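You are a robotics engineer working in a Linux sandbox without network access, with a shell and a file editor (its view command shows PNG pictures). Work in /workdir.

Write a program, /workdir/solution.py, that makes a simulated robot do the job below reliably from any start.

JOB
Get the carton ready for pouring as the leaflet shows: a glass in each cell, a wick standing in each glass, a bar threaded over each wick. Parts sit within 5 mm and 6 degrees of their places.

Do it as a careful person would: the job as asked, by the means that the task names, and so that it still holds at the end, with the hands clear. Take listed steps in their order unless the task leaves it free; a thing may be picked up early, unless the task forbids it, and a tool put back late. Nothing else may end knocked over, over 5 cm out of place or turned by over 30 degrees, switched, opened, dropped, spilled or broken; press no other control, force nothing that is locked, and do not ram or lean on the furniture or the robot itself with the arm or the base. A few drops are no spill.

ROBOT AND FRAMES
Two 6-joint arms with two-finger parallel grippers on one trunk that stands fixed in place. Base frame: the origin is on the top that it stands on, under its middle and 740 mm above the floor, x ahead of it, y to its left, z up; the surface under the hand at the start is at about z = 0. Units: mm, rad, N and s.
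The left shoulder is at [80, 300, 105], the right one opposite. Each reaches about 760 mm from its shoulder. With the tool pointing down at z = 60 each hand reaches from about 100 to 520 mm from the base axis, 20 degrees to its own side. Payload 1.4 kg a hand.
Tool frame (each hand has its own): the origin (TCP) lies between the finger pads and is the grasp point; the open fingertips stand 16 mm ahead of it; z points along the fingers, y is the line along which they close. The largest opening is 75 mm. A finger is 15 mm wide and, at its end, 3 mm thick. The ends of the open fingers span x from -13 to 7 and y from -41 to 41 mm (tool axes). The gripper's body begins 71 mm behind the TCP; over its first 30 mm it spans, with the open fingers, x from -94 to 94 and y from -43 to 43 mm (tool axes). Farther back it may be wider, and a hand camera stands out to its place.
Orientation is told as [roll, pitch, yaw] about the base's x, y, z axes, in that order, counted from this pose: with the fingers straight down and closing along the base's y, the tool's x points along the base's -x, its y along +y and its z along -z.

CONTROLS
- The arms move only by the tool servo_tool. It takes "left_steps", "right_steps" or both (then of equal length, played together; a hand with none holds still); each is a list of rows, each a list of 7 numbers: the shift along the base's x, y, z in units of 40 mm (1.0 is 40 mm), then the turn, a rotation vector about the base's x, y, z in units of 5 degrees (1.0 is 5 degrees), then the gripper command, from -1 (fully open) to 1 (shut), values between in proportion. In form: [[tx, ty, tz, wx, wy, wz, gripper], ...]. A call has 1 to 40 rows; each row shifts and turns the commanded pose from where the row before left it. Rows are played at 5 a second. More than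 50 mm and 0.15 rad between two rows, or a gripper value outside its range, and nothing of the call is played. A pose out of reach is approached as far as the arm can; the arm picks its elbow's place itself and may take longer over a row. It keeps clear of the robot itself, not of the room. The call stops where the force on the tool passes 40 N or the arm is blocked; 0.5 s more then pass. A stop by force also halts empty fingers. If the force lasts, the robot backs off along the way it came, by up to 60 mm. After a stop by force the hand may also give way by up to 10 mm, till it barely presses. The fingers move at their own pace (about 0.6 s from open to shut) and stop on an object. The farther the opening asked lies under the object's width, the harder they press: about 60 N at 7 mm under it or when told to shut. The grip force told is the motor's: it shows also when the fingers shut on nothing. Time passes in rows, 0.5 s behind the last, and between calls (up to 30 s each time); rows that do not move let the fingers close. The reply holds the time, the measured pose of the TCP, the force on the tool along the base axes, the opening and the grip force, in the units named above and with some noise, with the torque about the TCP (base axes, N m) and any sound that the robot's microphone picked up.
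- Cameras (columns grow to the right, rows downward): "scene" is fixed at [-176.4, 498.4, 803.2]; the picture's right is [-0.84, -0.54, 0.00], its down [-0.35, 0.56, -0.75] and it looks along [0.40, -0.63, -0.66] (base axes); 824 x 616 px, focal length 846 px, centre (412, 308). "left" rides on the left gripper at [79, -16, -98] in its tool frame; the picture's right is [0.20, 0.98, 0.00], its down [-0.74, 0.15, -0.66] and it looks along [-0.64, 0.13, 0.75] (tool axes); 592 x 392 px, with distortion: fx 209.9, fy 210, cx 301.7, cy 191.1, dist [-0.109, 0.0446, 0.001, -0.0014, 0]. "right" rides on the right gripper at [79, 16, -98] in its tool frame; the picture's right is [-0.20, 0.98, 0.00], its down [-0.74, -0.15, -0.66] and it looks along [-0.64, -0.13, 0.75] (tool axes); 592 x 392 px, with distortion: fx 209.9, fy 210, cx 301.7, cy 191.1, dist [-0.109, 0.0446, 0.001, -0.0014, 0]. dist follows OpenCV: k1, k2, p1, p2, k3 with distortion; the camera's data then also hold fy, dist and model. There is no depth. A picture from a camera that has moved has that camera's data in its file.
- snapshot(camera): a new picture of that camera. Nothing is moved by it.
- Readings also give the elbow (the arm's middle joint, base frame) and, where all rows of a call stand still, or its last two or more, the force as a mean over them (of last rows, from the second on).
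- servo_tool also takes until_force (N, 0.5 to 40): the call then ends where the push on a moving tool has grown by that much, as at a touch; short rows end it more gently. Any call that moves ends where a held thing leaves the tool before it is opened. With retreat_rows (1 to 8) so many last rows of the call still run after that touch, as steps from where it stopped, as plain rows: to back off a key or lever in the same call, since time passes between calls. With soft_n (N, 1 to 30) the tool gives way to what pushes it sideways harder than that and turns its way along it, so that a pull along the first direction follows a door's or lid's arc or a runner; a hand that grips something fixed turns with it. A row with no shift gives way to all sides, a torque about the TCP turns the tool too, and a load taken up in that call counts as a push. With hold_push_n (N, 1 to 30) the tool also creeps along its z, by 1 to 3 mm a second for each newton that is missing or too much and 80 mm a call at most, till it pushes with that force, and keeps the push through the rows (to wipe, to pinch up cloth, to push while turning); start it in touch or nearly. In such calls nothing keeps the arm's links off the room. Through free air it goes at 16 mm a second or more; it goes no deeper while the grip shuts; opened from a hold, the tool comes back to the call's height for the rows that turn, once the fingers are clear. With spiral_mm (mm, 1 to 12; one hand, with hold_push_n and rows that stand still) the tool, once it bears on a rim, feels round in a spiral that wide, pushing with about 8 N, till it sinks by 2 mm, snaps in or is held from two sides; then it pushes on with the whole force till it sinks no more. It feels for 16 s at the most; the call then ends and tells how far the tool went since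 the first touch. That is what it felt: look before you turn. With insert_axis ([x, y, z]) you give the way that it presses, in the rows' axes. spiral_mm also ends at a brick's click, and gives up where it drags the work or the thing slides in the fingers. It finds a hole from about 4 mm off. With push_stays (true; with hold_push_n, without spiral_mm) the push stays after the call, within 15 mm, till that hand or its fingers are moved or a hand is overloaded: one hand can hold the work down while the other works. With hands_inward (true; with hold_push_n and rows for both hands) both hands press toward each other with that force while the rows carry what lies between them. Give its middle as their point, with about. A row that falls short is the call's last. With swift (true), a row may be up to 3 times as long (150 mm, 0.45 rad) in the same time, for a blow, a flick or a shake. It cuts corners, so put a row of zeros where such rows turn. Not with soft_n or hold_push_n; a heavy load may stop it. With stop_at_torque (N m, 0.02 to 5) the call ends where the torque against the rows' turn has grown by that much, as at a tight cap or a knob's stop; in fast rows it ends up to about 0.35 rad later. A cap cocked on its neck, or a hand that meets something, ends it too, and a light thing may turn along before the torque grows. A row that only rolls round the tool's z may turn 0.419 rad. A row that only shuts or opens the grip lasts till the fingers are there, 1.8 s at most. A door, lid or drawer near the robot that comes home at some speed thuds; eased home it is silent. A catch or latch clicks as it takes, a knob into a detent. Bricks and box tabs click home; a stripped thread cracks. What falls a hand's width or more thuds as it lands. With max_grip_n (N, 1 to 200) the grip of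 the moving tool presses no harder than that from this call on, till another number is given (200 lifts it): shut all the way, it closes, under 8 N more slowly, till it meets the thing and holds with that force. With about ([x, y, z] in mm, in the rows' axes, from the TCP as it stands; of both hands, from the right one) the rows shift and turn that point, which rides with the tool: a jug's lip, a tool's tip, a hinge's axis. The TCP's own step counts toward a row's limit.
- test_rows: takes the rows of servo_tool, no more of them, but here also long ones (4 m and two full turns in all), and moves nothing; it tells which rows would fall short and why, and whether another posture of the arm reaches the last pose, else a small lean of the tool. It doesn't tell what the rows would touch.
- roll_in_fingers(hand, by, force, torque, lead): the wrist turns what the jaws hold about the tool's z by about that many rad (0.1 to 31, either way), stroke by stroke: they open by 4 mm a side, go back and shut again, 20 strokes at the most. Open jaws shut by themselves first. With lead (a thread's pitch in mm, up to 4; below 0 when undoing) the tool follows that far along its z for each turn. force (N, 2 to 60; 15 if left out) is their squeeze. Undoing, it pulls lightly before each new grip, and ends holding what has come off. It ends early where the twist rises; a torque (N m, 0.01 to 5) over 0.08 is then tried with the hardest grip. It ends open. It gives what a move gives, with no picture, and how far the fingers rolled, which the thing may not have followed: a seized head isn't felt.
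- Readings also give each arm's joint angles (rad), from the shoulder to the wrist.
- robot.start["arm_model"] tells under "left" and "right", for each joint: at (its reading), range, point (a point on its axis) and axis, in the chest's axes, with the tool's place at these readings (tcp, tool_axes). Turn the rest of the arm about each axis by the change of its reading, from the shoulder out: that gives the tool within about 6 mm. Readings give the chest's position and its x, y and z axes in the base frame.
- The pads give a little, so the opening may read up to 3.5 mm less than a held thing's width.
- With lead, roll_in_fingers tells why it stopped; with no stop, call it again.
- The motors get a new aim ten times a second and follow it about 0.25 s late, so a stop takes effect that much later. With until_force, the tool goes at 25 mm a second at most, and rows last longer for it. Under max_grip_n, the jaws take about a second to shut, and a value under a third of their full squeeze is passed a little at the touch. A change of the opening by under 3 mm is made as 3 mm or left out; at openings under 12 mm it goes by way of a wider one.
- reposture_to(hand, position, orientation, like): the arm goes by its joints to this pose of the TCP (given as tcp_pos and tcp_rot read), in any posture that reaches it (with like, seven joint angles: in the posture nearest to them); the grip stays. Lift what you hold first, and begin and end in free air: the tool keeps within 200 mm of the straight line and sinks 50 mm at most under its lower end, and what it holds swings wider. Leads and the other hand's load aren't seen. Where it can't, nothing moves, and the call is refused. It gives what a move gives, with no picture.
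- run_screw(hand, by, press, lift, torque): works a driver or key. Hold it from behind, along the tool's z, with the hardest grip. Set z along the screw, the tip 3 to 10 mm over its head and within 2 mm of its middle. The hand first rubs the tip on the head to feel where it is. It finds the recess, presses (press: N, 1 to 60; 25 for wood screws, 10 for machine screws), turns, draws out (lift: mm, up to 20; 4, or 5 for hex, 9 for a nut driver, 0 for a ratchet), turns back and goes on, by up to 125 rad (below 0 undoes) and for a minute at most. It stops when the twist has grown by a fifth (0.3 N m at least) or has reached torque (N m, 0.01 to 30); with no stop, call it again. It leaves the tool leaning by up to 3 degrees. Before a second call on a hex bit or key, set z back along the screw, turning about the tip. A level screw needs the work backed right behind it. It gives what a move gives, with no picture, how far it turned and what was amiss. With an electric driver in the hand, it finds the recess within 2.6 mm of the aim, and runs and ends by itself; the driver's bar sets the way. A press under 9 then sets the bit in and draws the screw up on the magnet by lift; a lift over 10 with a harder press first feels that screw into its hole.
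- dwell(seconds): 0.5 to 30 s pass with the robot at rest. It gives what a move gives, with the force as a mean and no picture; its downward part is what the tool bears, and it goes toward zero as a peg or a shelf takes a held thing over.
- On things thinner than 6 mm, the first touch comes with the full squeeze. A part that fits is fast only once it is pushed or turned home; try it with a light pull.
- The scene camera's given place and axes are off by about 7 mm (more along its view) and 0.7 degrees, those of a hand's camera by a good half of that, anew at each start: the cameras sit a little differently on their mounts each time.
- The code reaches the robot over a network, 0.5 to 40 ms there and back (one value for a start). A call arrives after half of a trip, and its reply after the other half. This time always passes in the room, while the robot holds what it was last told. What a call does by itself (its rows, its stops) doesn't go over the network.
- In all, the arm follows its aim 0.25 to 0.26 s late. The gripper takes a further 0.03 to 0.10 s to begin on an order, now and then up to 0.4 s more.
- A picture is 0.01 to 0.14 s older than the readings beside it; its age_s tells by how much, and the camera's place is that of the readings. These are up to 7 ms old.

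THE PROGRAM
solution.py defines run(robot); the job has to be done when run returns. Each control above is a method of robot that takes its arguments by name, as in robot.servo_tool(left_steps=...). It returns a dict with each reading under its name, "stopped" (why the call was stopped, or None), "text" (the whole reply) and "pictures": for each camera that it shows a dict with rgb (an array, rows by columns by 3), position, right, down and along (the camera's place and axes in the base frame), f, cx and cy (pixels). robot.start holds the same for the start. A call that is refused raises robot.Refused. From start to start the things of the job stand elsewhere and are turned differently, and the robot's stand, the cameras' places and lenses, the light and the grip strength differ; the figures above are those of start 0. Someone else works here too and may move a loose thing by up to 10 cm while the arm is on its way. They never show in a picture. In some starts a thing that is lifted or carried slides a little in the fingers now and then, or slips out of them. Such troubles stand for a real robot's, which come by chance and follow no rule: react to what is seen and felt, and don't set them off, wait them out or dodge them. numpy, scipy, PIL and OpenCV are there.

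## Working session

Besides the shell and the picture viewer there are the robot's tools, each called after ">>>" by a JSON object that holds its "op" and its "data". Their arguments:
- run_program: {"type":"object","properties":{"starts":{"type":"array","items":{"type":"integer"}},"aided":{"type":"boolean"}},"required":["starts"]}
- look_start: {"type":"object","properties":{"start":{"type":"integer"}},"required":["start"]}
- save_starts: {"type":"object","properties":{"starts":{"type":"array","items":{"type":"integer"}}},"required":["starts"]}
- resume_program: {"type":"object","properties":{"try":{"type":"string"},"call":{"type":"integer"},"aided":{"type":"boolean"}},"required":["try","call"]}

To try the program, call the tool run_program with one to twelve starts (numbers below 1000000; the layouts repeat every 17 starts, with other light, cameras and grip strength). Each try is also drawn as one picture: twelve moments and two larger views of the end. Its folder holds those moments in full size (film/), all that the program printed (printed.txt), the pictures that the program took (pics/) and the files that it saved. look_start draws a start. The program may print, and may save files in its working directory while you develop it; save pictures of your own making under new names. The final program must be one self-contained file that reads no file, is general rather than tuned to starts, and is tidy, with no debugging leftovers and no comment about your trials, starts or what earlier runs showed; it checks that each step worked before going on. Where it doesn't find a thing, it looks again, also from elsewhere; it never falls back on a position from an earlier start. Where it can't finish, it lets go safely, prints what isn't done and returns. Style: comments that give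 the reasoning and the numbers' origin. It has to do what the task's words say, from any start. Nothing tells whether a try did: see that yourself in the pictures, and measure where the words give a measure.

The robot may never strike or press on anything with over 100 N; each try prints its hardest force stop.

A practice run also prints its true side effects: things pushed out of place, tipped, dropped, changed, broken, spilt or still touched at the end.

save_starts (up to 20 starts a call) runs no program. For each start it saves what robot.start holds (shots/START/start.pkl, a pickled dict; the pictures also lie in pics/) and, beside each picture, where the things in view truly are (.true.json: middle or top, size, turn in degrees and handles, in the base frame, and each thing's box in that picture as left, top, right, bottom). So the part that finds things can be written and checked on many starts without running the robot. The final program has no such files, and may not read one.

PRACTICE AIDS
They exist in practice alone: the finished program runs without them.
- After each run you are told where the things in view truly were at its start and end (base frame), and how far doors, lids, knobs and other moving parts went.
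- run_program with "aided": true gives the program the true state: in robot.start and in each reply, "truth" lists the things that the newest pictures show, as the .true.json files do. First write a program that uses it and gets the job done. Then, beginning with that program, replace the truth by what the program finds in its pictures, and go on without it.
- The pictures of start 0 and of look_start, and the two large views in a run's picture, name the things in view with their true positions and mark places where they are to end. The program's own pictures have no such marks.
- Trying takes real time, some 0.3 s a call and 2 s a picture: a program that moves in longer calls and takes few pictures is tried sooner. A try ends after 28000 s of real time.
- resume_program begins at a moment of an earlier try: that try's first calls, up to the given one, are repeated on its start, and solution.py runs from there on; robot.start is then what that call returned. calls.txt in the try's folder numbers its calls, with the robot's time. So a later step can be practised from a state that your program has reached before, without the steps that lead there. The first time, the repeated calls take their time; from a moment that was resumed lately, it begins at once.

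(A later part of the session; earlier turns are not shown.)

```bash
cd /workdir && wc -l src/*.py && cat src/10_base.py src/40_arm.py
```

```text
   153 src/10_base.py
   255 src/20_view.py
   107 src/30_board.py
   486 src/40_arm.py
   461 src/50_parts.py
   240 src/60_room.py
   406 src/70_job.py
  2108 total
"""Gets the carton ready for pouring: four glasses, then four wicks, then four bars.

The arms read several millimetres and degrees off, while a bar's hole clears its wick by only
2 mm.  So the hand cameras do the measuring: every picture is located against the edges of the
work board and the carton, and these fixes keep an error model of each arm up to date.  Each part
is then measured where it lies, once more in the fingers, and again where it was put.

Lengths are in mm and angles in rad.  Places are told in the board's frame: the origin is on the
table under the board's middle, x points to the leaflet, y away from the rack of bars, z up.
"""

import contextlib
import itertools

import cv2
import numpy as np
from scipy.spatial.transform import Rotation

# ------------------------------------------------------------------------------------------------
# Geometry.  A frame is a 4 x 4 matrix; a step is a shift and a rotation vector in outer axes.
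# All helpers also take stacks of them.
# ------------------------------------------------------------------------------------------------

X, Y, Z = np.eye(3)


class Trouble(Exception):
    """A step did not work out; the text tells why."""


def turn(vector):
    vector = np.asarray(vector, float)
    return Rotation.from_rotvec(vector.reshape(-1, 3)).as_matrix().reshape(vector.shape + (3,))


def turn_vector(matrix):
    return Rotation.from_matrix(matrix.reshape(-1, 3, 3)).as_rotvec().reshape(matrix.shape[:-1])


def frame_of(rotation=np.eye(3), place=(0, 0, 0)):
    rotation, place = np.asarray(rotation, float), np.asarray(place, float)
    frame = np.zeros(np.broadcast_shapes(rotation.shape[:-2], place.shape[:-1]) + (4, 4))
    frame[..., :3, :3], frame[..., :3, 3], frame[..., 3, 3] = rotation, place, 1
    return frame


def axes_frame(axes, place):
    """The frame with these three rounded axes, made square again."""
    return frame_of(turn(turn_vector(np.array(axes, float).T)), place)


def spun(angle, place=(0, 0, 0)):
    return frame_of(turn(np.multiply.outer(angle, Z)), place)


def shifted(frame, shift):
    return frame_of(frame[..., :3, :3], frame[..., :3, 3] + shift)


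def stepped(frame, step):
    return frame_of(turn(step[..., 3:]) @ frame[..., :3, :3], frame[..., :3, 3] + step[..., :3])


def step_between(start, end):
    spin = turn_vector(end[..., :3, :3] @ np.swapaxes(start[..., :3, :3], -1, -2))
    return np.concatenate([end[..., :3, 3] - start[..., :3, 3], spin], -1)


def carried(frame, points):
    """Points given in a frame, told in the outer one."""
    return points @ np.swapaxes(frame[..., :3, :3], -1, -2) + frame[..., None, :3, 3]


def inverse(frame):
    return np.linalg.inv(frame)


def length(vectors):
    return np.linalg.norm(vectors, axis=-1)


def unit(vectors):
    return vectors / (length(vectors)[..., None] + 1e-12)


def grid(*ranges):
    return np.stack(np.meshgrid(*ranges, indexing="ij"), -1).reshape(-1, len(ranges)).astype(float)


def ring(radius, z, count):
    angle = np.arange(count) * 2 * np.pi / count
    return np.stack([radius * np.cos(angle), radius * np.sin(angle), z + 0 * angle], -1)


def tilt_of(frame):
    return np.arccos(np.clip(frame[..., 2, 2], -1, 1))


def heading_of(frame):
    return np.arctan2(frame[..., 1, 0], frame[..., 0, 0])


class Solid:
    """A box with these half sizes, or a cone (half height, lower and upper radius) along z.

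    A cone with a wall thickness is a tube.
    """

    def __init__(self, frame, size, cone=False, wall=np.inf):
        self.frame, self.size, self.cone, self.wall = frame, np.array(size, float), cone, wall

    @classmethod
    def between(cls, low, high):
        return cls(frame_of(place=np.add(low, high) / 2), np.subtract(high, low) / 2)

    @property
    def corners(self):
        if self.cone:
            half, lower, upper = self.size
            return carried(self.frame, np.concatenate([ring(lower, -half, 12), ring(upper, half, 12)]))
        return carried(self.frame, grid(*np.outer(self.size, [-1, 1])))

    def distance(self, points):
        local = (points - self.frame[:3, 3]) @ self.frame[:3, :3]
        if self.cone:
            half, lower, upper = self.size
            outside = np.hypot(local[..., 0], local[..., 1]) - np.interp(local[..., 2], [-half, half], [lower, upper])
            beyond = np.stack([np.maximum(outside, -outside - self.wall), np.abs(local[..., 2]) - half], -1)
        else:
            beyond = np.abs(local) - self.size
        return length(np.maximum(beyond, 0)) + np.minimum(beyond.max(-1), 0)

    def hides(self, eye, points):
        """Which of the points lie behind this solid (a cone counts as a cylinder)."""
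        start = (eye - self.frame[:3, 3]) @ self.frame[:3, :3]
        ray = (points - eye) @ self.frame[:3, :3] + 1e-9
        if self.cone:
            half, radius = self.size[0], self.size[1:].max()
            flat = (ray[..., :2] ** 2).sum(-1)
            middle = -(ray[..., :2] @ start[:2]) / flat
            spread = np.sqrt(np.maximum(middle ** 2 - (start[:2] @ start[:2] - radius ** 2) / flat, 0))
            one = np.stack([middle - spread, (-half - start[2]) / ray[..., 2]], -1)
            other = np.stack([middle + spread, (half - start[2]) / ray[..., 2]], -1)
        else:
            one, other = (-self.size - start) / ray, (self.size - start) / ray
        enters, leaves = np.minimum(one, other).max(-1), np.maximum(one, other).min(-1)
        hidden = (enters < leaves) & (enters < 0.997) & (leaves > 0)
        if np.isfinite(self.wall):
            # One can look into a tube by its end.
            hidden &= (one[..., 0] > enters - 1e-9) | (other[..., 0] < np.minimum(leaves + 1e-9, 1))
        return hidden


# ------------------------------------------------------------------------------------------------
# The arms
# ------------------------------------------------------------------------------------------------

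JOINTS = [0, 1, 3, 4, 5, 6]                 # the third of the seven readings is no joint
SHOULDER = np.eye(6)[1]                     # a turn of the shoulder alone, forward and down
WIDEST = 75.0
TOOL_DOWN = np.diag([-1.0, 1.0, -1.0])

# A finger is a triangular plate, triangulated from its own camera at several openings.  By the
# tool's z: the x of its back edge, and its thickness at its front edge, which is at x = 7.2.
FINGER_Z = [-60, -49, -37, -22.5, -14, -4.5, 4, 10, 15.7]
FINGER_BACK = [-85, -70, -56, -40, -32, -23.3, -15.3, -10, -5]
FINGER_THICKNESS = [25, 20.4, 15.5, 9.6, 6.6, 4.7, 3.3, 2.5, 2]
FINGER_FRONT = 7.2


def finger_points(gap, side, spacing=7.0, top=-60):
    points = []
    for z in np.arange(FINGER_Z[-1], top - 1, -spacing):
        back, thickness = np.interp(z, FINGER_Z, FINGER_BACK), np.interp(z, FINGER_Z, FINGER_THICKNESS)
        across = np.linspace(back, FINGER_FRONT, 2 + int((FINGER_FRONT - back) / (2 * spacing)))
        points.append(grid(across, side * (gap / 2 + np.array([0, thickness])), [z]))
    return np.concatenate(points)


def finger_edges(gap):
    """The fingers' outline as their camera sees it: front outer edge, back inner edge and tip."""
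    parts = []
    for side in (-1, 1):
        z = np.arange(-46, 11, 2.0)
        outer = np.stack([FINGER_FRONT + 0 * z, side * (gap / 2 + np.interp(z, FINGER_Z, FINGER_THICKNESS)), z], 1)
        z = np.arange(-15, 11, 1.2)
        behind_pad = np.interp(z, [-17, 4], [1.4, 0.4])
        inner = np.stack([np.interp(z, FINGER_Z, FINGER_BACK), side * (gap / 2 + behind_pad), z], 1)
        tip = grid([5.2], side * (gap / 2 + np.linspace(0.9, 1.3, 6)), [15.2])
        parts += [Edges(outer, np.gradient(outer, axis=0), side * Y, "light"),
                  Edges(inner, np.gradient(inner, axis=0), -side * Y, "light"), Edges(tip, Y, X + Z, "light")]
    return Edges.join(parts)


# The error model of an arm: (name, expected values, standard deviations), as found by fitting it
# to some hundred located pictures.
#   base     step of the whole arm, on top of the scene camera's idea of it
#   zero     offsets of the joints' readings
#   mount    step of the camera on the hand, in tool axes
#   sag      give of the joints per N m of weight
#   lean     play of the joints that the weight takes up
#   play     play of the joints that a change of direction takes up
ERRORS = [("base", [0, 0, -1, 0, -0.014, 0], [18, 14, 4, 0.006, 0.007, 0.025]),
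          ("zero", [0] * 6, [0.01, 0.008, 0.02, 0.05, 0.025, 0.03]),
          ("mount", [0] * 6, [3.5, 3.5, 3.5, 0.006, 0.006, 0.006]),
          ("sag", [0, 0.0008, 0.001, 0.009, 0.01, 0], [1e-5, 0.0004, 0.002, 0.004, 0.004, 1e-5]),
          ("lean", [0, 0, 0, 0.004, 0.001, 0], [1e-5, 0.001, 1e-5, 0.005, 0.002, 1e-5]),
          ("play", [0.0027, 0.001, 0.001, 0.0013, 0.0023, 0.005], [0.001, 0.0007, 0.001, 0.001, 0.0015, 0.005])]
EXPECTED_ERRORS = np.concatenate([row[1] for row in ERRORS])
ERROR_DEVIATIONS = np.concatenate([row[2] for row in ERRORS])
# What that model leaves unexplained in each joint.
JOINT_SCATTER = np.array([1.0, 0.7, 0.7, 1.0, 1.5, 2.5]) * 1e-3
# Rough masses (kg) of the links from the upper arm on; the fitted sag sets their scale.
LINK_MASSES = np.array([0.7, 1.0, 0.5, 0.4, 0.7])
# How far the command must lead each joint before it slides, and how far off it then comes to rest.
FRICTION = np.array([5.5, 16, 13, 11.5, 9, 9]) * 1e-3
LANDING_SCATTER = 2.5e-3


class Linkage:
    """Where an arm's tool truly is at given joint readings, learnt from located pictures."""

    def __init__(self, start, side):
        model = start["arm_model"][side]
        chest = frame_of(place=start["chest position"])
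        self.zero_at = np.array(model["at"])[JOINTS]
        self.limits = np.array(model["range"])[JOINTS].T
        self.points = carried(chest, np.array(model["point"])[JOINTS])
        self.axes = unit(np.array(model["axis"])[JOINTS])
        self.tool = chest @ axes_frame(model["tool_axes"], model["tcp"])
        picture = start["pictures"][side]
        camera = axes_frame([picture[name] for name in ("right", "down", "along")], picture["position"])
        self.given_mount = inverse(self.tool) @ camera
        self.given_base = np.eye(4)                 # till the scene camera has found the board
        self.expected, self.prior = EXPECTED_ERRORS.copy(), np.diag(ERROR_DEVIATIONS ** 2)
        self.errors, self.doubt = self.expected, self.prior
        self.fixes = {}         # by joint readings: those, the slack, the camera's frame and its information

    def forget(self):
        self.errors, self.doubt, self.fixes = self.expected, self.prior, {}

    @property
    def base(self):
        """The robot's base in the board's frame, as this arm has it."""
        foot = frame_of(place=self.points[0])
        return self.given_base @ stepped(foot, self.errors[:6]) @ inverse(foot)

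    @property
    def mount(self):
        return stepped(self.given_mount, self.errors[12:18])

    @property
    def play(self):
        return np.maximum(self.errors[30:], 1e-3)

    def chain(self, joints, base=np.eye(4)):
        """The tool's frame, and a point and the axis of each joint, for a faultless arm."""
        angles = joints - self.zero_at
        rotations = turn(angles[..., None] * self.axes)
        links = frame_of(rotations, self.points - np.einsum("...jab,jb->...ja", rotations, self.points))
        frame, points, axes = np.broadcast_to(base, angles.shape[:-1] + (4, 4)), [], []
        for j in range(6):
            points.append(frame[..., :3, :3] @ self.points[j] + frame[..., :3, 3])
            axes.append(frame[..., :3, :3] @ self.axes[j])
            frame = frame @ links[..., j, :, :]
        return frame @ self.tool, np.stack(points, -2), np.stack(axes, -2)

    def joint_terms(self, joints, slack):
        """What sag, lean and play are multiplied with; slack is -1 to 1, by the way last turned."""
        tool, points, axes = self.chain(joints)
        hand = carried(tool, np.array([[-40.0, 0, -85]]))
        centres = np.concatenate([(points[..., 1:5, :] + points[..., 2:, :]) / 2, hand], -2)
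        # Joint j bears the links from its own on.
        weights = np.triu(np.ones((6, 5)), -1) * LINK_MASSES * 9.81e-3
        lever = weights @ centres - weights.sum(1)[:, None] * points
        torque = (np.cross(lever, -Z) * axes).sum(-1)
        return torque, np.tanh(torque / 0.03), -slack + 0 * torque

    def true_chain(self, joints, slack=0):
        zero, sag, lean, play = self.errors[6:12], *self.errors[18:].reshape(3, 6)
        torque, side, lag = self.joint_terms(joints, slack)
        return self.chain(joints + zero + sag * torque + lean * side + play * lag, self.base)

    @staticmethod
    def effects(points, axes, place):
        """The step at `place` per rad of each joint, as columns."""
        return np.swapaxes(np.concatenate([np.cross(axes, place[..., None, :] - points), axes], -1), -1, -2)

    def camera(self, joints, slack):
        """The camera's frame, its step per unit of each error, and the covariance of the rest."""
        tool, points, axes = self.true_chain(joints, slack)
        frame = tool @ self.mount
        effects = self.effects(points, axes, frame[..., :3, 3])
        whole = np.zeros(effects.shape)
        whole[..., :3, :3] = whole[..., 3:, 3:] = self.given_base[:3, :3]
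        lever = frame[..., None, :3, 3] - points[..., :1, :]
        whole[..., :3, 3:] = np.swapaxes(np.cross(self.given_base[:3, :3].T, lever), -1, -2)
        mount = np.zeros(effects.shape)
        mount[..., :3, :3] = mount[..., 3:, 3:] = tool[..., :3, :3]
        terms = [effects * term[..., None, :] for term in self.joint_terms(joints, slack)]
        rest = (effects * JOINT_SCATTER ** 2) @ np.swapaxes(effects, -1, -2) + spread_of(0.25, 0.0007)
        return frame, np.concatenate([whole, effects, mount] + terms, -1), rest

    def learn(self):
        """Fits the error model to all fixes; one that disagrees with the rest loses its weight."""
        joints, slack, seen, information = map(np.array, zip(*self.fixes.values()))
        prior = np.linalg.inv(self.prior)
        for _ in range(3):
            frames, effects, rest = self.camera(joints, slack)
            weights = information - information @ np.linalg.solve(information + np.linalg.inv(rest), information)
            misses = step_between(frames, seen)
            squares = np.einsum("ni,nij,nj->n", misses, weights, misses)
            weights /= 1 + squares[:, None, None] / (3 * max(np.median(squares), 6))
            self.doubt = np.linalg.inv(prior + np.einsum("nia,nib->ab", effects, weights @ effects))
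            pull = prior @ (self.expected - self.errors) + np.einsum("nia,nij,nj->a", effects, weights, misses)
            self.errors = self.errors + self.doubt @ pull

    def solve(self, frames, seed=None):
< truncated lines 328-373 >
...d = None                                    # the part in the fingers,
        self.hold = None                                    # its frame in the tool's,
        self.anchor = None                                  # and that frame's prior (with covariance)
        self.grey = (70, 70, 70)
        self.last_fix = None
        self.fingers_seen = False
        self.lens = View(robot.start["pictures"][side], np.eye(4))
        self.cover_hand(self.lens, inverse(self.linkage.mount), WIDEST)

    def read(self, reply):
        """Takes the joints from a reply; they are rounded to 0.1 degrees, the TCP is finer."""
        joints = np.array(reply[self.side + "_joint angles"])[JOINTS]
        told = frame_of(Rotation.from_euler("xyz", reply[self.side + "_tcp_rot"]).as_matrix() @ TOOL_DOWN,
                        reply[self.side + "_tcp_pos"])
        tool, points, axes = self.linkage.chain(joints)
        weight = 6e-4 / np.array([0.1] * 3 + [8e-4] * 3)
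        effects = self.linkage.effects(points, axes, tool[:3, 3]) * weight[:, None]
        joints += np.linalg.solve(effects.T @ effects + np.eye(6), effects.T @ (step_between(tool, told) * weight))
        self.slack = np.clip(self.slack + (joints - self.joints) / self.linkage.play, -1, 1)
        self.joints, self.gap, self.squeeze = joints, reply[self.side + "_finger_gap"], reply[self.side + "_grip_force"]

    def holds(self, part):
        """Whether the fingers press on such a part; empty ones may stick a wick's width apart."""
        return part.GAPS[0] < self.gap < part.GAPS[1] and self.squeeze > 3

    def correction(self, place):
        """What the last picture showed beyond the error model; it holds near where it was taken."""
        if self.last_fix is None:
            return np.eye(4)
        modelled, seen = self.last_fix
        trust = np.exp(-(length(place - modelled[:3, 3]) / 120) ** 2)
        return stepped(modelled, trust * step_between(modelled, seen)) @ inverse(modelled)

    @property
    def tool(self):
        frame = self.linkage.true_chain(self.joints, self.slack)[0]
        return self.correction(frame[:3, 3]) @ frame

    def solve(self, frames):
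        """Like Linkage.solve, for frames near the present one."""
        place = frames.reshape(-1, 4, 4)[-1, :3, 3]
        return self.linkage.solve(inverse(self.correction(place)) @ frames, self.joints)

    def send(self, rows, **options):
        try:
            reply = self.robot.servo_tool(**{self.side + "_steps": rows}, **options)
        except self.robot.Refused as refusal:
            raise Trouble(f"the {self.side} arm refused to move: {refusal}") from None
        self.read(reply)
        if reply["stopped"]:
            # After a stop the controller commands the measured pose.
            self.aim = self.linkage.chain(self.joints)[0]
            raise Trouble(f"the {self.side} arm {reply['stopped']}")

    def play_rows(self, commands):
        """Plays these joint commands, one a row; rows too long for the controller are split."""
        rows, aims = [], [self.aim]
        for frame in self.linkage.chain(np.array(commands))[0]:
            step = step_between(aims[-1], frame)
            parts = int(max(length(step[:3]) / 48, length(step[3:]) / 0.145)) + 1
            row = np.concatenate([step[:3] / 40, np.degrees(step[3:]) / 5]) / parts
            rows += [row.tolist() + [self.grip]] * parts
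            aims += list(stepped(aims[-1], np.outer(np.arange(1, parts + 1) / parts, step)))
        for first in range(0, len(rows), 40):
            self.send(rows[first:first + 40])
            self.aim = aims[min(first + 40, len(rows))]

    def follow(self, path, pace):
        """Goes through these joint readings at about `pace` mm a row.

        A joint sticks until its command leads it by its friction.  So each joint that has to turn
        gets that lead at once, and loses it again at the end, so that it does not creep on.
        """
        knots = np.vstack([self.joints, path])
        tools = self.linkage.chain(knots)[0]
        spans = np.maximum(length(np.diff(tools[:, :3, 3], axis=0)), 250 * np.abs(np.diff(knots, axis=0)).max(1))
        marks = np.concatenate([[0], np.cumsum(spans + 1e-6)])
        # Half speed in the first and last row eases the start and the stop.
        speeds = np.ones(int(marks[-1] / pace) + 2)
        speeds[[0, -1]] = 0.5
        times = np.concatenate([[0], np.cumsum(speeds)]) / speeds.sum() * marks[-1]
        wanted = np.stack([np.interp(times, marks, column) for column in knots.T], 1)
        ways = np.sign(np.diff(wanted, axis=0)) * (np.ptp(wanted, axis=0) > 1e-3)
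        ways = np.vstack([ways[:1], ways, ways[-1:], 0 * ways[-1:]])
        wanted = np.vstack([wanted, wanted[-1], wanted[-1]])
        self.play_rows(wanted + self.lead.mean(0) + ways * np.diff(self.lead, axis=0) / 2)
        # The friction changes with the posture; what each joint fell short tells how.
        for j in np.flatnonzero(ways[-2]):
            self.lead[int(ways[-2, j] > 0), j] += 0.3 * np.clip(wanted[-1, j] - self.joints[j], -0.012, 0.012)

    def glide(self, goal, pace=6):
        """Moves the tool to a frame near by, along a straight line."""
        start = self.tool
        step = step_between(start, goal)
        shares = np.linspace(0, 1, 2 + int(length(step[:3]) / 10))[1:]
        path, room = self.solve(stepped(start, np.outer(shares, step)))
        if room.min() < 0:
            raise Trouble(f"the {self.side} arm cannot reach there")
        self.follow(path, pace)

    def miss(self, goal, limits, point):
        """The step from a point of the tool to where it is in the goal frame, in multiples of the
        limits (level, in height, and in angle), and the largest of the three."""
        at = frame_of(place=point)
        miss = step_between(self.tool @ at, goal @ at) / np.repeat(limits, [2, 1, 3])
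        return miss, max(length(miss[:2]), abs(miss[2]), length(miss[3:]))

    def settle(self, goal, limits, point=np.zeros(3)):
        """Brings a point of the tool to where it is in the goal frame, within the limits if it can.

        Every joint that moves comes to rest a little off, so each try turns only those that help
        more than that.
        """
        if self.miss(goal, (5, 5, 0.08), point)[1] > 1:
            self.glide(goal)
        scale = 1 / np.repeat(limits, [2, 1, 3])
        for _ in range(6):
            miss, worst = self.miss(goal, limits, point)
            if worst < 1:
                return
            at, (_, points, axes) = self.tool @ frame_of(place=point), self.linkage.true_chain(self.joints, self.slack)
            effects = self.linkage.effects(points, axes, at[:3, 3]) * scale[:, None]
            choices = []
            for moving in list(itertools.product((False, True), repeat=6))[1:]:
                chosen, step = effects[:, list(moving)], np.zeros(6)
                step[list(moving)] = np.linalg.lstsq(chosen, miss, rcond=None)[0]
                cost = length(miss - effects @ step) ** 2 + (chosen ** 2).sum() * (0.5 * LANDING_SCATTER) ** 2
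                choices.append((cost, step))
            step = min(choices, key=lambda choice: choice[0])[1]
            # A joint that reverses has to cross its play before the link follows.
            step += (np.sign(step) - self.slack) * self.linkage.play * (step != 0)
            self.follow([self.joints + step], 4)

    def lower(self, height, point):
        """Brings a point of the tool to this height by the shoulder alone.

        The other joints stay stuck, and near the shoulder's height its arc is all but plumb, so
        this is the truest way down that the arm has.
        """
        place, (_, points, axes) = carried(self.tool, point[None])[0], self.linkage.true_chain(self.joints)
        rise = self.linkage.effects(points, axes, place)[2, 1]
        self.follow([self.joints + SHOULDER * (height - place[2]) / rise], 3)

    def open_to(self, gap, **options):
        """Works the fingers, and waits till they have come to rest."""
        grip = float(np.clip(1 - 2 * gap / WIDEST, -1, 1))
        if grip != self.grip:
            self.grip = grip
            for _ in range(4):
                before = self.gap
                self.send([[0] * 6 + [grip]], **options)
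                if min(abs(self.gap - before), abs(self.gap - gap)) < 0.6:
                    break

    def body(self, joints, gap):
        """Balls (centres and radii) that enclose the hand, wrist and forearm at these readings."""
        tool, points, _ = self.linkage.true_chain(joints)
        camera = self.linkage.mount[:3, 3]
        fingers = np.concatenate([finger_points(gap, side) for side in (-1, 1)])
        # The slide under the fingers is 100 x 125 mm when open; the camera is a 20 mm cube on a rod.
        slide = grid(np.linspace(-82, -4, 5), np.linspace(-1, 1, 6) * max(38, gap / 2 + 14), [-70, -90])
        rod = np.linspace(camera + [6, 0, -7], [-15, 0, -135], 6)
        motor = grid([-44], [0], [-120, -150, -180])
        forearm = points[..., 3:4, :] + np.linspace(0, 1, 6)[:, None] * (points[..., 2:3, :] - points[..., 3:4, :])
        centres = [carried(tool, np.concatenate([fingers, slide, rod, motor])), points[..., 4:5, :], forearm]
        # All but the fingers are padded by 4 mm.
        radii = np.repeat([0, 17, 22, 13, 40, 42, 46], [len(fingers), len(slide), 1, 5, 3, 1, 6])
        return np.concatenate(centres, -2), radii

    @property
    def shoulder(self):
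        return self.linkage.true_chain(self.joints)[1][1]

    @property
    def column(self):
        """The arm's foot with the shoulder on it."""
        foot = self.linkage.points[0] * [1, 1, 0]
        return Solid(self.linkage.base @ frame_of(place=foot + 75 * Z), (75, 52, 52), True)

    @property
    def solids(self):
        """The whole arm, roughly; the fingers come last."""
        tool, points, _ = self.linkage.true_chain(self.joints)
        links = [Solid(frame_of(turn(np.arccos(unit(b - a)[2]) * unit(np.cross(Z, b - a))), (a + b) / 2),
                       (length(b - a) / 2 + 50, 60, 60), True) for a, b in (points[1:3], points[2:4])]
        return [self.column, *links, Solid(tool @ frame_of(place=(0, 0, -130)), (95, 66, 70)),
                Solid(tool @ frame_of(place=(-30, 0, -22)), (50, 60, 38))]

    def raised(self, tools, height, pivots):
        """These frames lifted and tipped as the shoulder alone would, but with the pivots going straight up.

        The wrist cannot bend enough to point straight down above z = 125; this way it need not.
        """
        way = (pivots - self.shoulder) * [1, 1, 0]
        height = np.asarray(height, float)[..., None]
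        tipped = turn(np.cross(way, Z) * height / length(way)[..., None] ** 2)
        return frame_of(tipped, pivots + height * Z) @ frame_of(place=-pivots) @ tools

    def snapshot(self):
        """A new view from this hand, at the frame that the error model expects."""
        picture = self.robot.snapshot(camera=self.side)["pictures"][self.side]
        view = View(picture, self.linkage.camera(self.joints, self.slack)[0])
        view.joints, view.slack, view.gap = self.joints.copy(), self.slack.copy(), self.gap
        return view

    def cover_hand(self, view, tool, gap):
        view.covered[:] = 0
        # Until the fingers have been seen, the camera's 4 mm doubt shifts them by up to 14 px.
        margin = 2 if self.fingers_seen else 14
        for side in (-1, 1):
            for top, bottom in ((-15, 16), (-60, -12)):
                points = finger_points(gap, side, 3.0, top)
                view.cover(carried(tool, points[points[:, 2] < bottom]), margin)
        view.cover(carried(tool, grid([-94, 4], [-66, 66], [-57, -100])), margin)

    def locate(self, view, solids):
        """Locates one of this hand's views on the board, and learns from it; tells what share of the edges it found."""
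        linkage = self.linkage
        view.frame, effects, rest = linkage.camera(view.joints, view.slack)
        self.cover_hand(view, view.frame @ inverse(linkage.mount), view.gap)
        grey = board_grey(view)
        self.grey = self.grey if grey is None else grey
        view.balance(self.grey)
        fit = locate_camera(view, effects @ linkage.doubt @ effects.T + 2 * rest, solids)
        if view.located:
            linkage.fixes[view.joints.tobytes()] = view.joints, view.slack, fit.unbiased, fit.information
            linkage.learn()
        view.tool = view.frame @ inverse(linkage.mount)
        self.last_fix = (linkage.true_chain(view.joints, view.slack)[0], view.tool) if view.located else None
        return fit.share

    def calibrate(self, views, solids):
        """Learns the arm's errors afresh from views of the open hand; tells if they then all agree with the board.

        While the errors are unknown, the first view may snap to the wrong edges and lead the others
        astray; then they find some 60 % of their edges instead of 75 to 90.  So each is tried first.
        """
        def agreement(first, rounds=1):
            self.linkage.forget()
            return np.mean([self.locate(view, solids) for view in views[first:] + views[:first] + views * (rounds - 1)])

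        if not self.fingers_seen:
            self.find_fingers(views)
        return agreement(max(range(len(views)), key=agreement), 2) > 0.68 and self.fingers_seen

    def find_fingers(self, views):
        """Measures the camera's place on the hand by the open fingers' outline in these views.

        The fingers are dark and stand still in the picture, so the brightest that each pixel ever
        was shows them against a light ground.
        """
        linkage, view = self.linkage, views[-1]
        kept = view.frame, view.covered, view.channels
        grey = np.max([each.channels["grey"] for each in views], 0)
        view.channels, view.covered = {"light": np.minimum(grey, 1.8) ** 2.2 / 2.2}, 0 * view.covered
        edges = finger_edges(view.gap)
        dark = cv2.GaussianBlur(np.clip(1.4 - grey, -0.3, 0.3), (0, 0), 1.5)
        spread = np.diag(ERROR_DEVIATIONS[12:18] ** 2)

        def score(steps):
            mounts = inverse(stepped(linkage.given_mount, steps))
            inside, outside = (view.sample(dark, view.pixels(carried(mounts, edges.points + k * unit(edges.high))))
                               for k in (-1.5, 1.5))
            return (inside - outside).sum(1)

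        def observe(frame, reach):
            view.frame = frame
            return [view.measure(edges, reach)]

        start = stepped(linkage.given_mount, climb(score, spread))
        fit = Fit(observe, linkage.given_mount, spread, (4, 3, 2, 2), start, camera=True)
        view.frame, view.covered, view.channels = kept
        if fit.share > 0.7:
            linkage.expected[12:18] = step_between(linkage.given_mount, fit.frame)
            linkage.prior[12:18, 12:18] = fit.spread
            self.fingers_seen = True
```

```bash
cd /workdir && cat src/60_room.py
```

```text
# ------------------------------------------------------------------------------------------------
# The room: what stands where, and how to move and look about in it
# ------------------------------------------------------------------------------------------------

TRAVEL_MARGIN = 15.0        # the tool strays up to 8 mm from a path at travelling pace
REACH_MARGIN = 0.04         # rad that each joint keeps from its ends, for the friction's lead
WORK_AREA = (-260, -450), (300, 560)


class Room:
    def __init__(self, robot):
        self.robot = robot
        self.arms = [Arm(robot, side) for side in ("left", "right")]
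        self.scene, base = self.seek_board()
        for arm in self.arms:
            arm.linkage.given_base = base
        self.parts = []
        self.chance = np.random.default_rng(0)
        # Until the hands have looked: wherever the leaflet may stand, and a layer higher than the wicks.
        self.leaflet = Solid(frame_of(turn(np.radians(27) * Y), (235, 0, 60)), (63, 290, 230))
        self.unseen = [Solid.between((-600, -900, 0), (600, 900, 125))]

    def seek_board(self):
        """Like find_board; as the hands may hide the board, they are lifted for another look."""
        picture = self.robot.start["pictures"]["scene"]
        for _ in range(4):
            if found := find_board(picture, [solid for arm in self.arms for solid in arm.solids]):
                return found
            for arm in self.arms:
                arm.follow([arm.joints - 0.2 * SHOULDER], 20)
            picture = self.robot.snapshot(camera="scene")["pictures"]["scene"]
        raise Trouble("the scene camera does not show the work board")

    def blinds(self, but=None):
        """What hides things from the cameras."""
        return [CARTON] + [solid for part in self.parts if part is not but for solid in part.solids]

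    def obstacles(self, arm, but=(), alone=False):
        other, = (each for each in self.arms if each is not arm)
        trunk = [Solid(arm.linkage.base @ frame_of(place=half * Z), (half, radius, radius), True)
                 for half, radius in ((50, 54), (350, 32))]
        parts = [solid for part in self.parts if part not in (*but, arm.held) for solid in part.solids]
        return ([TABLE, BOARD, CARTON, self.leaflet, arm.column] + WALLS + trunk + STOPS + RAILS + parts
                + self.unseen + ([other.column] if alone else other.solids))

    @staticmethod
    def clearance(arm, joints, gap, solids, load=None):
        """How far the arm stays from the solids at these readings; load: points in the tool's frame."""
        centres, radii = arm.body(joints, gap)
        if load is not None:
            centres = np.concatenate([centres, carried(arm.linkage.true_chain(joints)[0], load)], -2)
            radii = np.concatenate([radii, np.zeros(load.shape[-2])])
        return np.min([(solid.distance(centres) - radii).min(-1) for solid in solids], 0)

    def travel(self, arm, goal):
        """Takes the arm to these readings by the cheapest of some hundred ways that is clear.

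        A way rises by the shoulder, crosses by a point in between, and comes down again.  With a
        load it is kept low and beside other things, in case the load should fall.
        """
        solids, ends = self.obstacles(arm), np.array([arm.joints, goal])
        load = carried(arm.hold, arm.held.HULL) if arm.held else None
        tools, points, axes = arm.linkage.true_chain(ends)
        rise = arm.linkage.effects(points, axes, tools[:, :3, 3])[:, 2, 1]
        chance, count = np.random.default_rng(0), 400
        lifts = np.maximum(chance.uniform(60, 300, (count, 1)) - tools[:, 2, 3], 0) * (chance.random((count, 2)) < 0.8)
        upper = ends + (lifts / rise)[..., None] * SHOULDER
        stray = chance.normal(size=(count, 6)) * [0.2, 0.25, 0.3, 0.2, 0, 0] * chance.random((count, 1)) ** 2 * 2
        share = chance.uniform(0.2, 0.8, (count, 1))
        between = share * upper[:, 0] + (1 - share) * upper[:, 1] + stray
        knots = np.stack([0 * between + ends[0], upper[:, 0], between, upper[:, 1], 0 * between + ends[1]], 1)
        knots[0] = np.linspace(*ends, 5)
        knots[:, 1:-1] = np.clip(knots[:, 1:-1], *(arm.linkage.limits + [[REACH_MARGIN], [-REACH_MARGIN]]))

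        def points_of(ways, each):
            shares = np.arange(1, each + 1)[:, None] / each
            dense = ways[..., :-1, None, :] + shares * np.diff(ways, axis=-2)[..., None, :]
            dense = np.concatenate([ways[..., :1, :], dense.reshape(ways.shape[:-2] + (-1, 6))], -2)
            frames = arm.linkage.true_chain(dense)[0]
            steps = np.maximum(length(np.diff(frames[..., :3, 3], axis=-2)), 100 * length(np.diff(dense, axis=-2)))
            return dense, frames, steps

        _, frames, steps = points_of(knots, 4)
        price = np.ones(steps.shape)
        if arm.held:
            middles = (frames[:, 1:] @ arm.hold)[..., :3, 3]
            below = np.min([solid.distance(middles * [1, 1, 0] + 28 * Z) for solid in self.blinds(arm.held)], 0)
            price += middles[..., 2] / 100 + 3 * np.exp(-np.maximum(below, 0) / 25)
        at_ends = self.clearance(arm, ends, arm.gap, solids, load)
        ways = knots[np.argsort((price * steps).sum(1))]
        for (margin, slope, pace), way in itertools.product(((TRAVEL_MARGIN, 0.2, 28), (7, 0.03, 10)), ways):
            for each in (4, 24):
                dense, _, steps = points_of(way, each)
                gone = np.concatenate([[0], np.cumsum(steps)])
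                # The ends may be tighter than the margin; the way has to get clear of them soon.
                needed = np.minimum(at_ends[0] + slope * gone, at_ends[1] + slope * (gone[-1] - gone)) - 1.5
                if (self.clearance(arm, dense, arm.gap, solids, load) < np.minimum(needed, margin)).any():
                    break
            else:
                return arm.follow(way[1:], 0.7 * pace if arm.held else pace)
        raise Trouble(f"there is no clear way for the {arm.side} arm")

    def park(self, arm):
        """Draws the hand back and up, to its own side."""
        outward = 1 if arm.side == "left" else -1
        tool = (arm.linkage.base @ spun(0.35 * outward, arm.linkage.points[0] * [1, 1, 0])
                @ frame_of(turn(-0.6 * Y) @ TOOL_DOWN, (250, 0, 210)))
        joints = arm.linkage.solve(tool)[0]
        if np.abs(joints - arm.joints).max() > 0.1:
            self.travel(arm, joints)

    def make_room_for(self, arm):
        for other in self.arms:
            if other is not arm:
                self.park(other)

    def look(self, arm):
        view = arm.snapshot()
        if arm.held:
            arm.held.frame = arm.tool @ arm.hold
        arm.locate(view, self.blinds())
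        return view

    def overview(self, arm):
        """A new view from the scene camera, with the arms masked but for this one's load."""
        view = View(self.robot.snapshot(camera="scene")["pictures"]["scene"], self.scene.frame)
        arm.cover_hand(view, arm.tool, arm.gap)
        for each in self.arms:
            for solid in each.solids[:3 if each is arm else None]:
                view.cover(solid.corners, 0)
        for centre, radius in zip(*arm.body(arm.joints, arm.gap)):
            if radius:
                view.cover(centre[None], int(radius * view.detail(centre)))
        view.balance(self.scene.grey)
        locate_camera(view, spread_of(2, 0.002), self.blinds())
        return view

    def viewpoints(self, arm, points, count):
        """Readings from which the hand's camera sees these points best, and how well (0 to 1) it does."""
        # The tool's bearing and distance from the arm's foot, its height, and its roll.
        options = grid(np.radians(range(-80, 81, 10)), [190, 260, 330, 400], [165], np.radians(range(-100, 101, 40)))
        # A second look is taken from other places than the first.
        options += self.chance.uniform(-1, 1, options.shape) * [0.08, 30, 0, 0.3]
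        tools = (arm.linkage.base @ spun(options[:, 0], arm.linkage.points[0] * [1, 1, 0])
                 @ frame_of(turn(-0.3 * Y), options[:, [1, 0, 2]] * [1, 0, 1])
                 @ spun(options[:, 3]) @ frame_of(TOOL_DOWN))
        # Beyond the table's part that the job takes up, anything may stand.
        tools = tools[(np.abs(tools[:, 1, 3] - 60) < 480)]
        joints, room = arm.linkage.solve(tools)
        joints, tools = joints[room > REACH_MARGIN], tools[room > REACH_MARGIN]
        clear = self.clearance(arm, joints, WIDEST, self.obstacles(arm)) > TRAVEL_MARGIN
        joints, cameras = joints[clear], tools[clear] @ arm.linkage.mount
        local = carried(inverse(cameras), points)
        worth = arm.lens.shows(arm.lens.pixels(local), 15) * np.minimum(240 / length(local), 1) ** 2
        for solid in self.blinds() + [self.leaflet]:
            if solid.distance(points).min() > 0:
                worth *= [1 - 0.8 * solid.hides(camera[:3, 3], points) for camera in cameras]
        # A view counts only if enough of the board's edges are in it to locate it.
        edges = carried(inverse(cameras), BOLD_EDGES.points)
        worth *= np.minimum((arm.lens.shows(arm.lens.pixels(edges)) & (length(edges) < 450)).sum(1) / 120, 1)[:, None]
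        wanted, chosen = np.ones(len(points)), []
        while len(chosen) < count and worth.any():
            best = np.argmax(worth @ wanted)
            chosen.append(joints[best])
            wanted *= 1 - 0.75 * worth[best]
            # Views from near one place tell the same.
            worth *= np.minimum(length(cameras[:, :3, 3] - cameras[best, :3, 3]) / 110, 1)[:, None]
        return chosen, 1 - wanted.mean()

    def tour(self, arm, stops):
        """Looks from each of these readings, going to the nearest one next."""
        self.make_room_for(arm)
        arm.open_to(WIDEST)
        views = []
        while stops:
            nearest = np.argmin(length((stops - arm.joints) * [2, 1, 1, 1, 1, 0.6]))
            self.travel(arm, stops.pop(nearest))
            views.append(self.look(arm))
        return views

    def survey(self):
        """Each hand looks over its side of the table; that also calibrates the arms."""
        spots = grid(np.arange(-220, 261, 30), np.arange(-400, 501, 30), [30])
        spots = spots[self.leaflet.distance(spots) > 0]
        views = []
        for arm in self.arms:
            near = spots[(length(spots - arm.shoulder) < 500) & (length(spots - arm.shoulder) > 130)]
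            for _ in range(3):
                own = self.tour(arm, self.viewpoints(arm, near, 8)[0])
                if own and arm.calibrate(own, self.blinds()):
                    break
            else:
                raise Trouble(f"the {arm.side} hand's pictures do not agree with the board")
            views += [view for view in own if view.located]
        return views + [self.overview(arm)]

    def explore(self):
        views = self.survey()
        self.leaflet = find_leaflet(views)
        self.seek(views, *WORK_AREA)

    def look_over(self, points, count):
        """Views of these points, by the hand that can see them best."""
        arm, (stops, _) = max(((arm, self.viewpoints(arm, points, count)) for arm in self.arms if not arm.held),
                              key=lambda option: option[1][1])
        return self.tour(arm, stops) + [self.overview(arm)]

    def take_stock(self, middle, radius):
        """Looks round a place, measures the parts in sight anew, and seeks those that are missing."""
        spots = middle * [1, 1, 0] + grid(*[np.linspace(-1, 1, 7) * each for each in radius], [45])
        views = self.look_over(spots[self.leaflet.distance(spots) > 0], 4)
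        known, area = list(self.parts), (middle[:2] - 170, middle[:2] + 170)
        # What is missing is sought first, as it may hide the others.
        self.seek(views, *area, dropped=True)
        gone = [part for part in known if not self.check(part, views)]
        if gone:
            self.parts = [part for part in self.parts if part not in gone]
            self.seek(views, *area, dropped=True)
        if len(self.parts) < 12:
            self.seek(views + self.survey(), *WORK_AREA)

    def check(self, part, views):
        """Measures a part anew if two of the views are near enough; tells if it may still be there."""
        blinds = self.blinds(part)
        # At 0.65 px a mm the hand's camera is 320 mm away.
        near = [view for view in part.best_views(views, blinds) if view.detail(part.place) > 0.65]
        if len(near) < 2:
            return True
        part.spread = part.spread + part.resting(2, 0.06) + spread_of(0.3, 0.01)
        return part.track(near, part.resting(3, 0.1) + (part.cell is not None) * spread_of(2, 0.08), blinds)

    def seek(self, views, low, high, dropped=False):
        """Adds those of the missing parts that these views show between two corners."""
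        self.unseen = []
        for kind in KINDS:
            missing = 4 - sum(isinstance(part, kind) for part in self.parts)
            if missing:
                spots = grid(np.arange(low[0], high[0], kind.STEP), np.arange(low[1], high[1], kind.STEP), [0])
                spots = spots[self.leaflet.distance(spots + 20 * Z) > 0]
                self.parts += kind.search(views, spots, [CARTON, self.leaflet], self.parts, missing, dropped)
```

```bash
cd /workdir && sed -n 170,225p src/40_arm.py
```

```text
            way = (inverse(self.base) @ frames)[..., :3, 3] - self.points[0]
            seed = np.zeros(frames.shape[:-2] + (6,)) + [0, 0.3, 1.6, 0.9, np.pi / 2, 0]
            seed[..., 0] = np.arctan2(way[..., 1], way[..., 0]) * np.sign(self.axes[0, 2])
        joints = seed + np.zeros(frames.shape[:-2] + (6,))
        scale = np.array([1, 1, 1, 200, 200, 200])     # a rad weighs as much as 200 mm
        for _ in range(20):
            tool, points, axes = self.true_chain(joints)
            miss = step_between(tool, frames) * scale
            if np.abs(miss).max() < 0.02:
                break
            effects = self.effects(points, axes, tool[..., :3, 3]) * scale[:, None]
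            back = np.swapaxes(effects, -1, -2)
            step = np.linalg.solve(back @ effects + 100 * np.eye(6), back @ miss[..., None])[..., 0]
            step /= np.maximum(np.abs(step).max(-1, keepdims=True) / 0.5, 1)
            joints = np.clip(joints + step, *self.limits)
        return joints, np.where(length(miss) < 0.5, self.room(joints), -1.0)

    def room(self, joints):
        """How far (rad) the joints are from their ends.

        The true stops lie 0.035 rad beyond the told range, less the reading's offset.  The arm is
        straight at an elbow reading of 0.3; near that, a few mm of error in its reach make the
        elbow and wrist truly stand far from where they are read.
        """
        low, high = self.limits + [[-0.035], [0.035]] - self.errors[6:12]
        room = np.minimum(joints - np.maximum(low, self.limits[0]), np.minimum(high, self.limits[1]) - joints)
        bend = np.maximum(joints[..., 2] - 0.3, 0.01)
        return np.min([room.min(-1), bend - 0.28, high[3] - joints[..., 3] - 0.03 / bend], 0)


class Arm:
    """One arm with its gripper and camera: its state, and moves that allow for its friction."""

    def __init__(self, robot, side):
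        self.robot, self.side = robot, side
        self.linkage = Linkage(robot.start, side)
        self.joints, self.slack = self.linkage.zero_at.copy(), np.zeros(6)
        self.read(robot.start)
        self.aim = self.linkage.chain(self.joints)[0]       # the pose last commanded
        self.lead = np.array([-FRICTION, FRICTION])         # for turning down, and up
        self.grip = -1.0
        self.held = None                                    # the part in the fingers,
        self.hold = None                                    # its frame in the tool's,
        self.anchor = None                                  # and that frame's prior (with covariance)
        self.grey = (70, 70, 70)
        self.last_fix = None
        self.fingers_seen = False
        self.lens = View(robot.start["pictures"][side], np.eye(4))
        self.cover_hand(self.lens, inverse(self.linkage.mount), WIDEST)

    def read(self, reply):
        """Takes the joints from a reply; they are rounded to 0.1 degrees, the TCP is finer."""
        joints = np.array(reply[self.side + "_joint angles"])[JOINTS]
        told = frame_of(Rotation.from_euler("xyz", reply[self.side + "_tcp_rot"]).as_matrix() @ TOOL_DOWN,
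                        reply[self.side + "_tcp_pos"])
        tool, points, axes = self.linkage.chain(joints)
```

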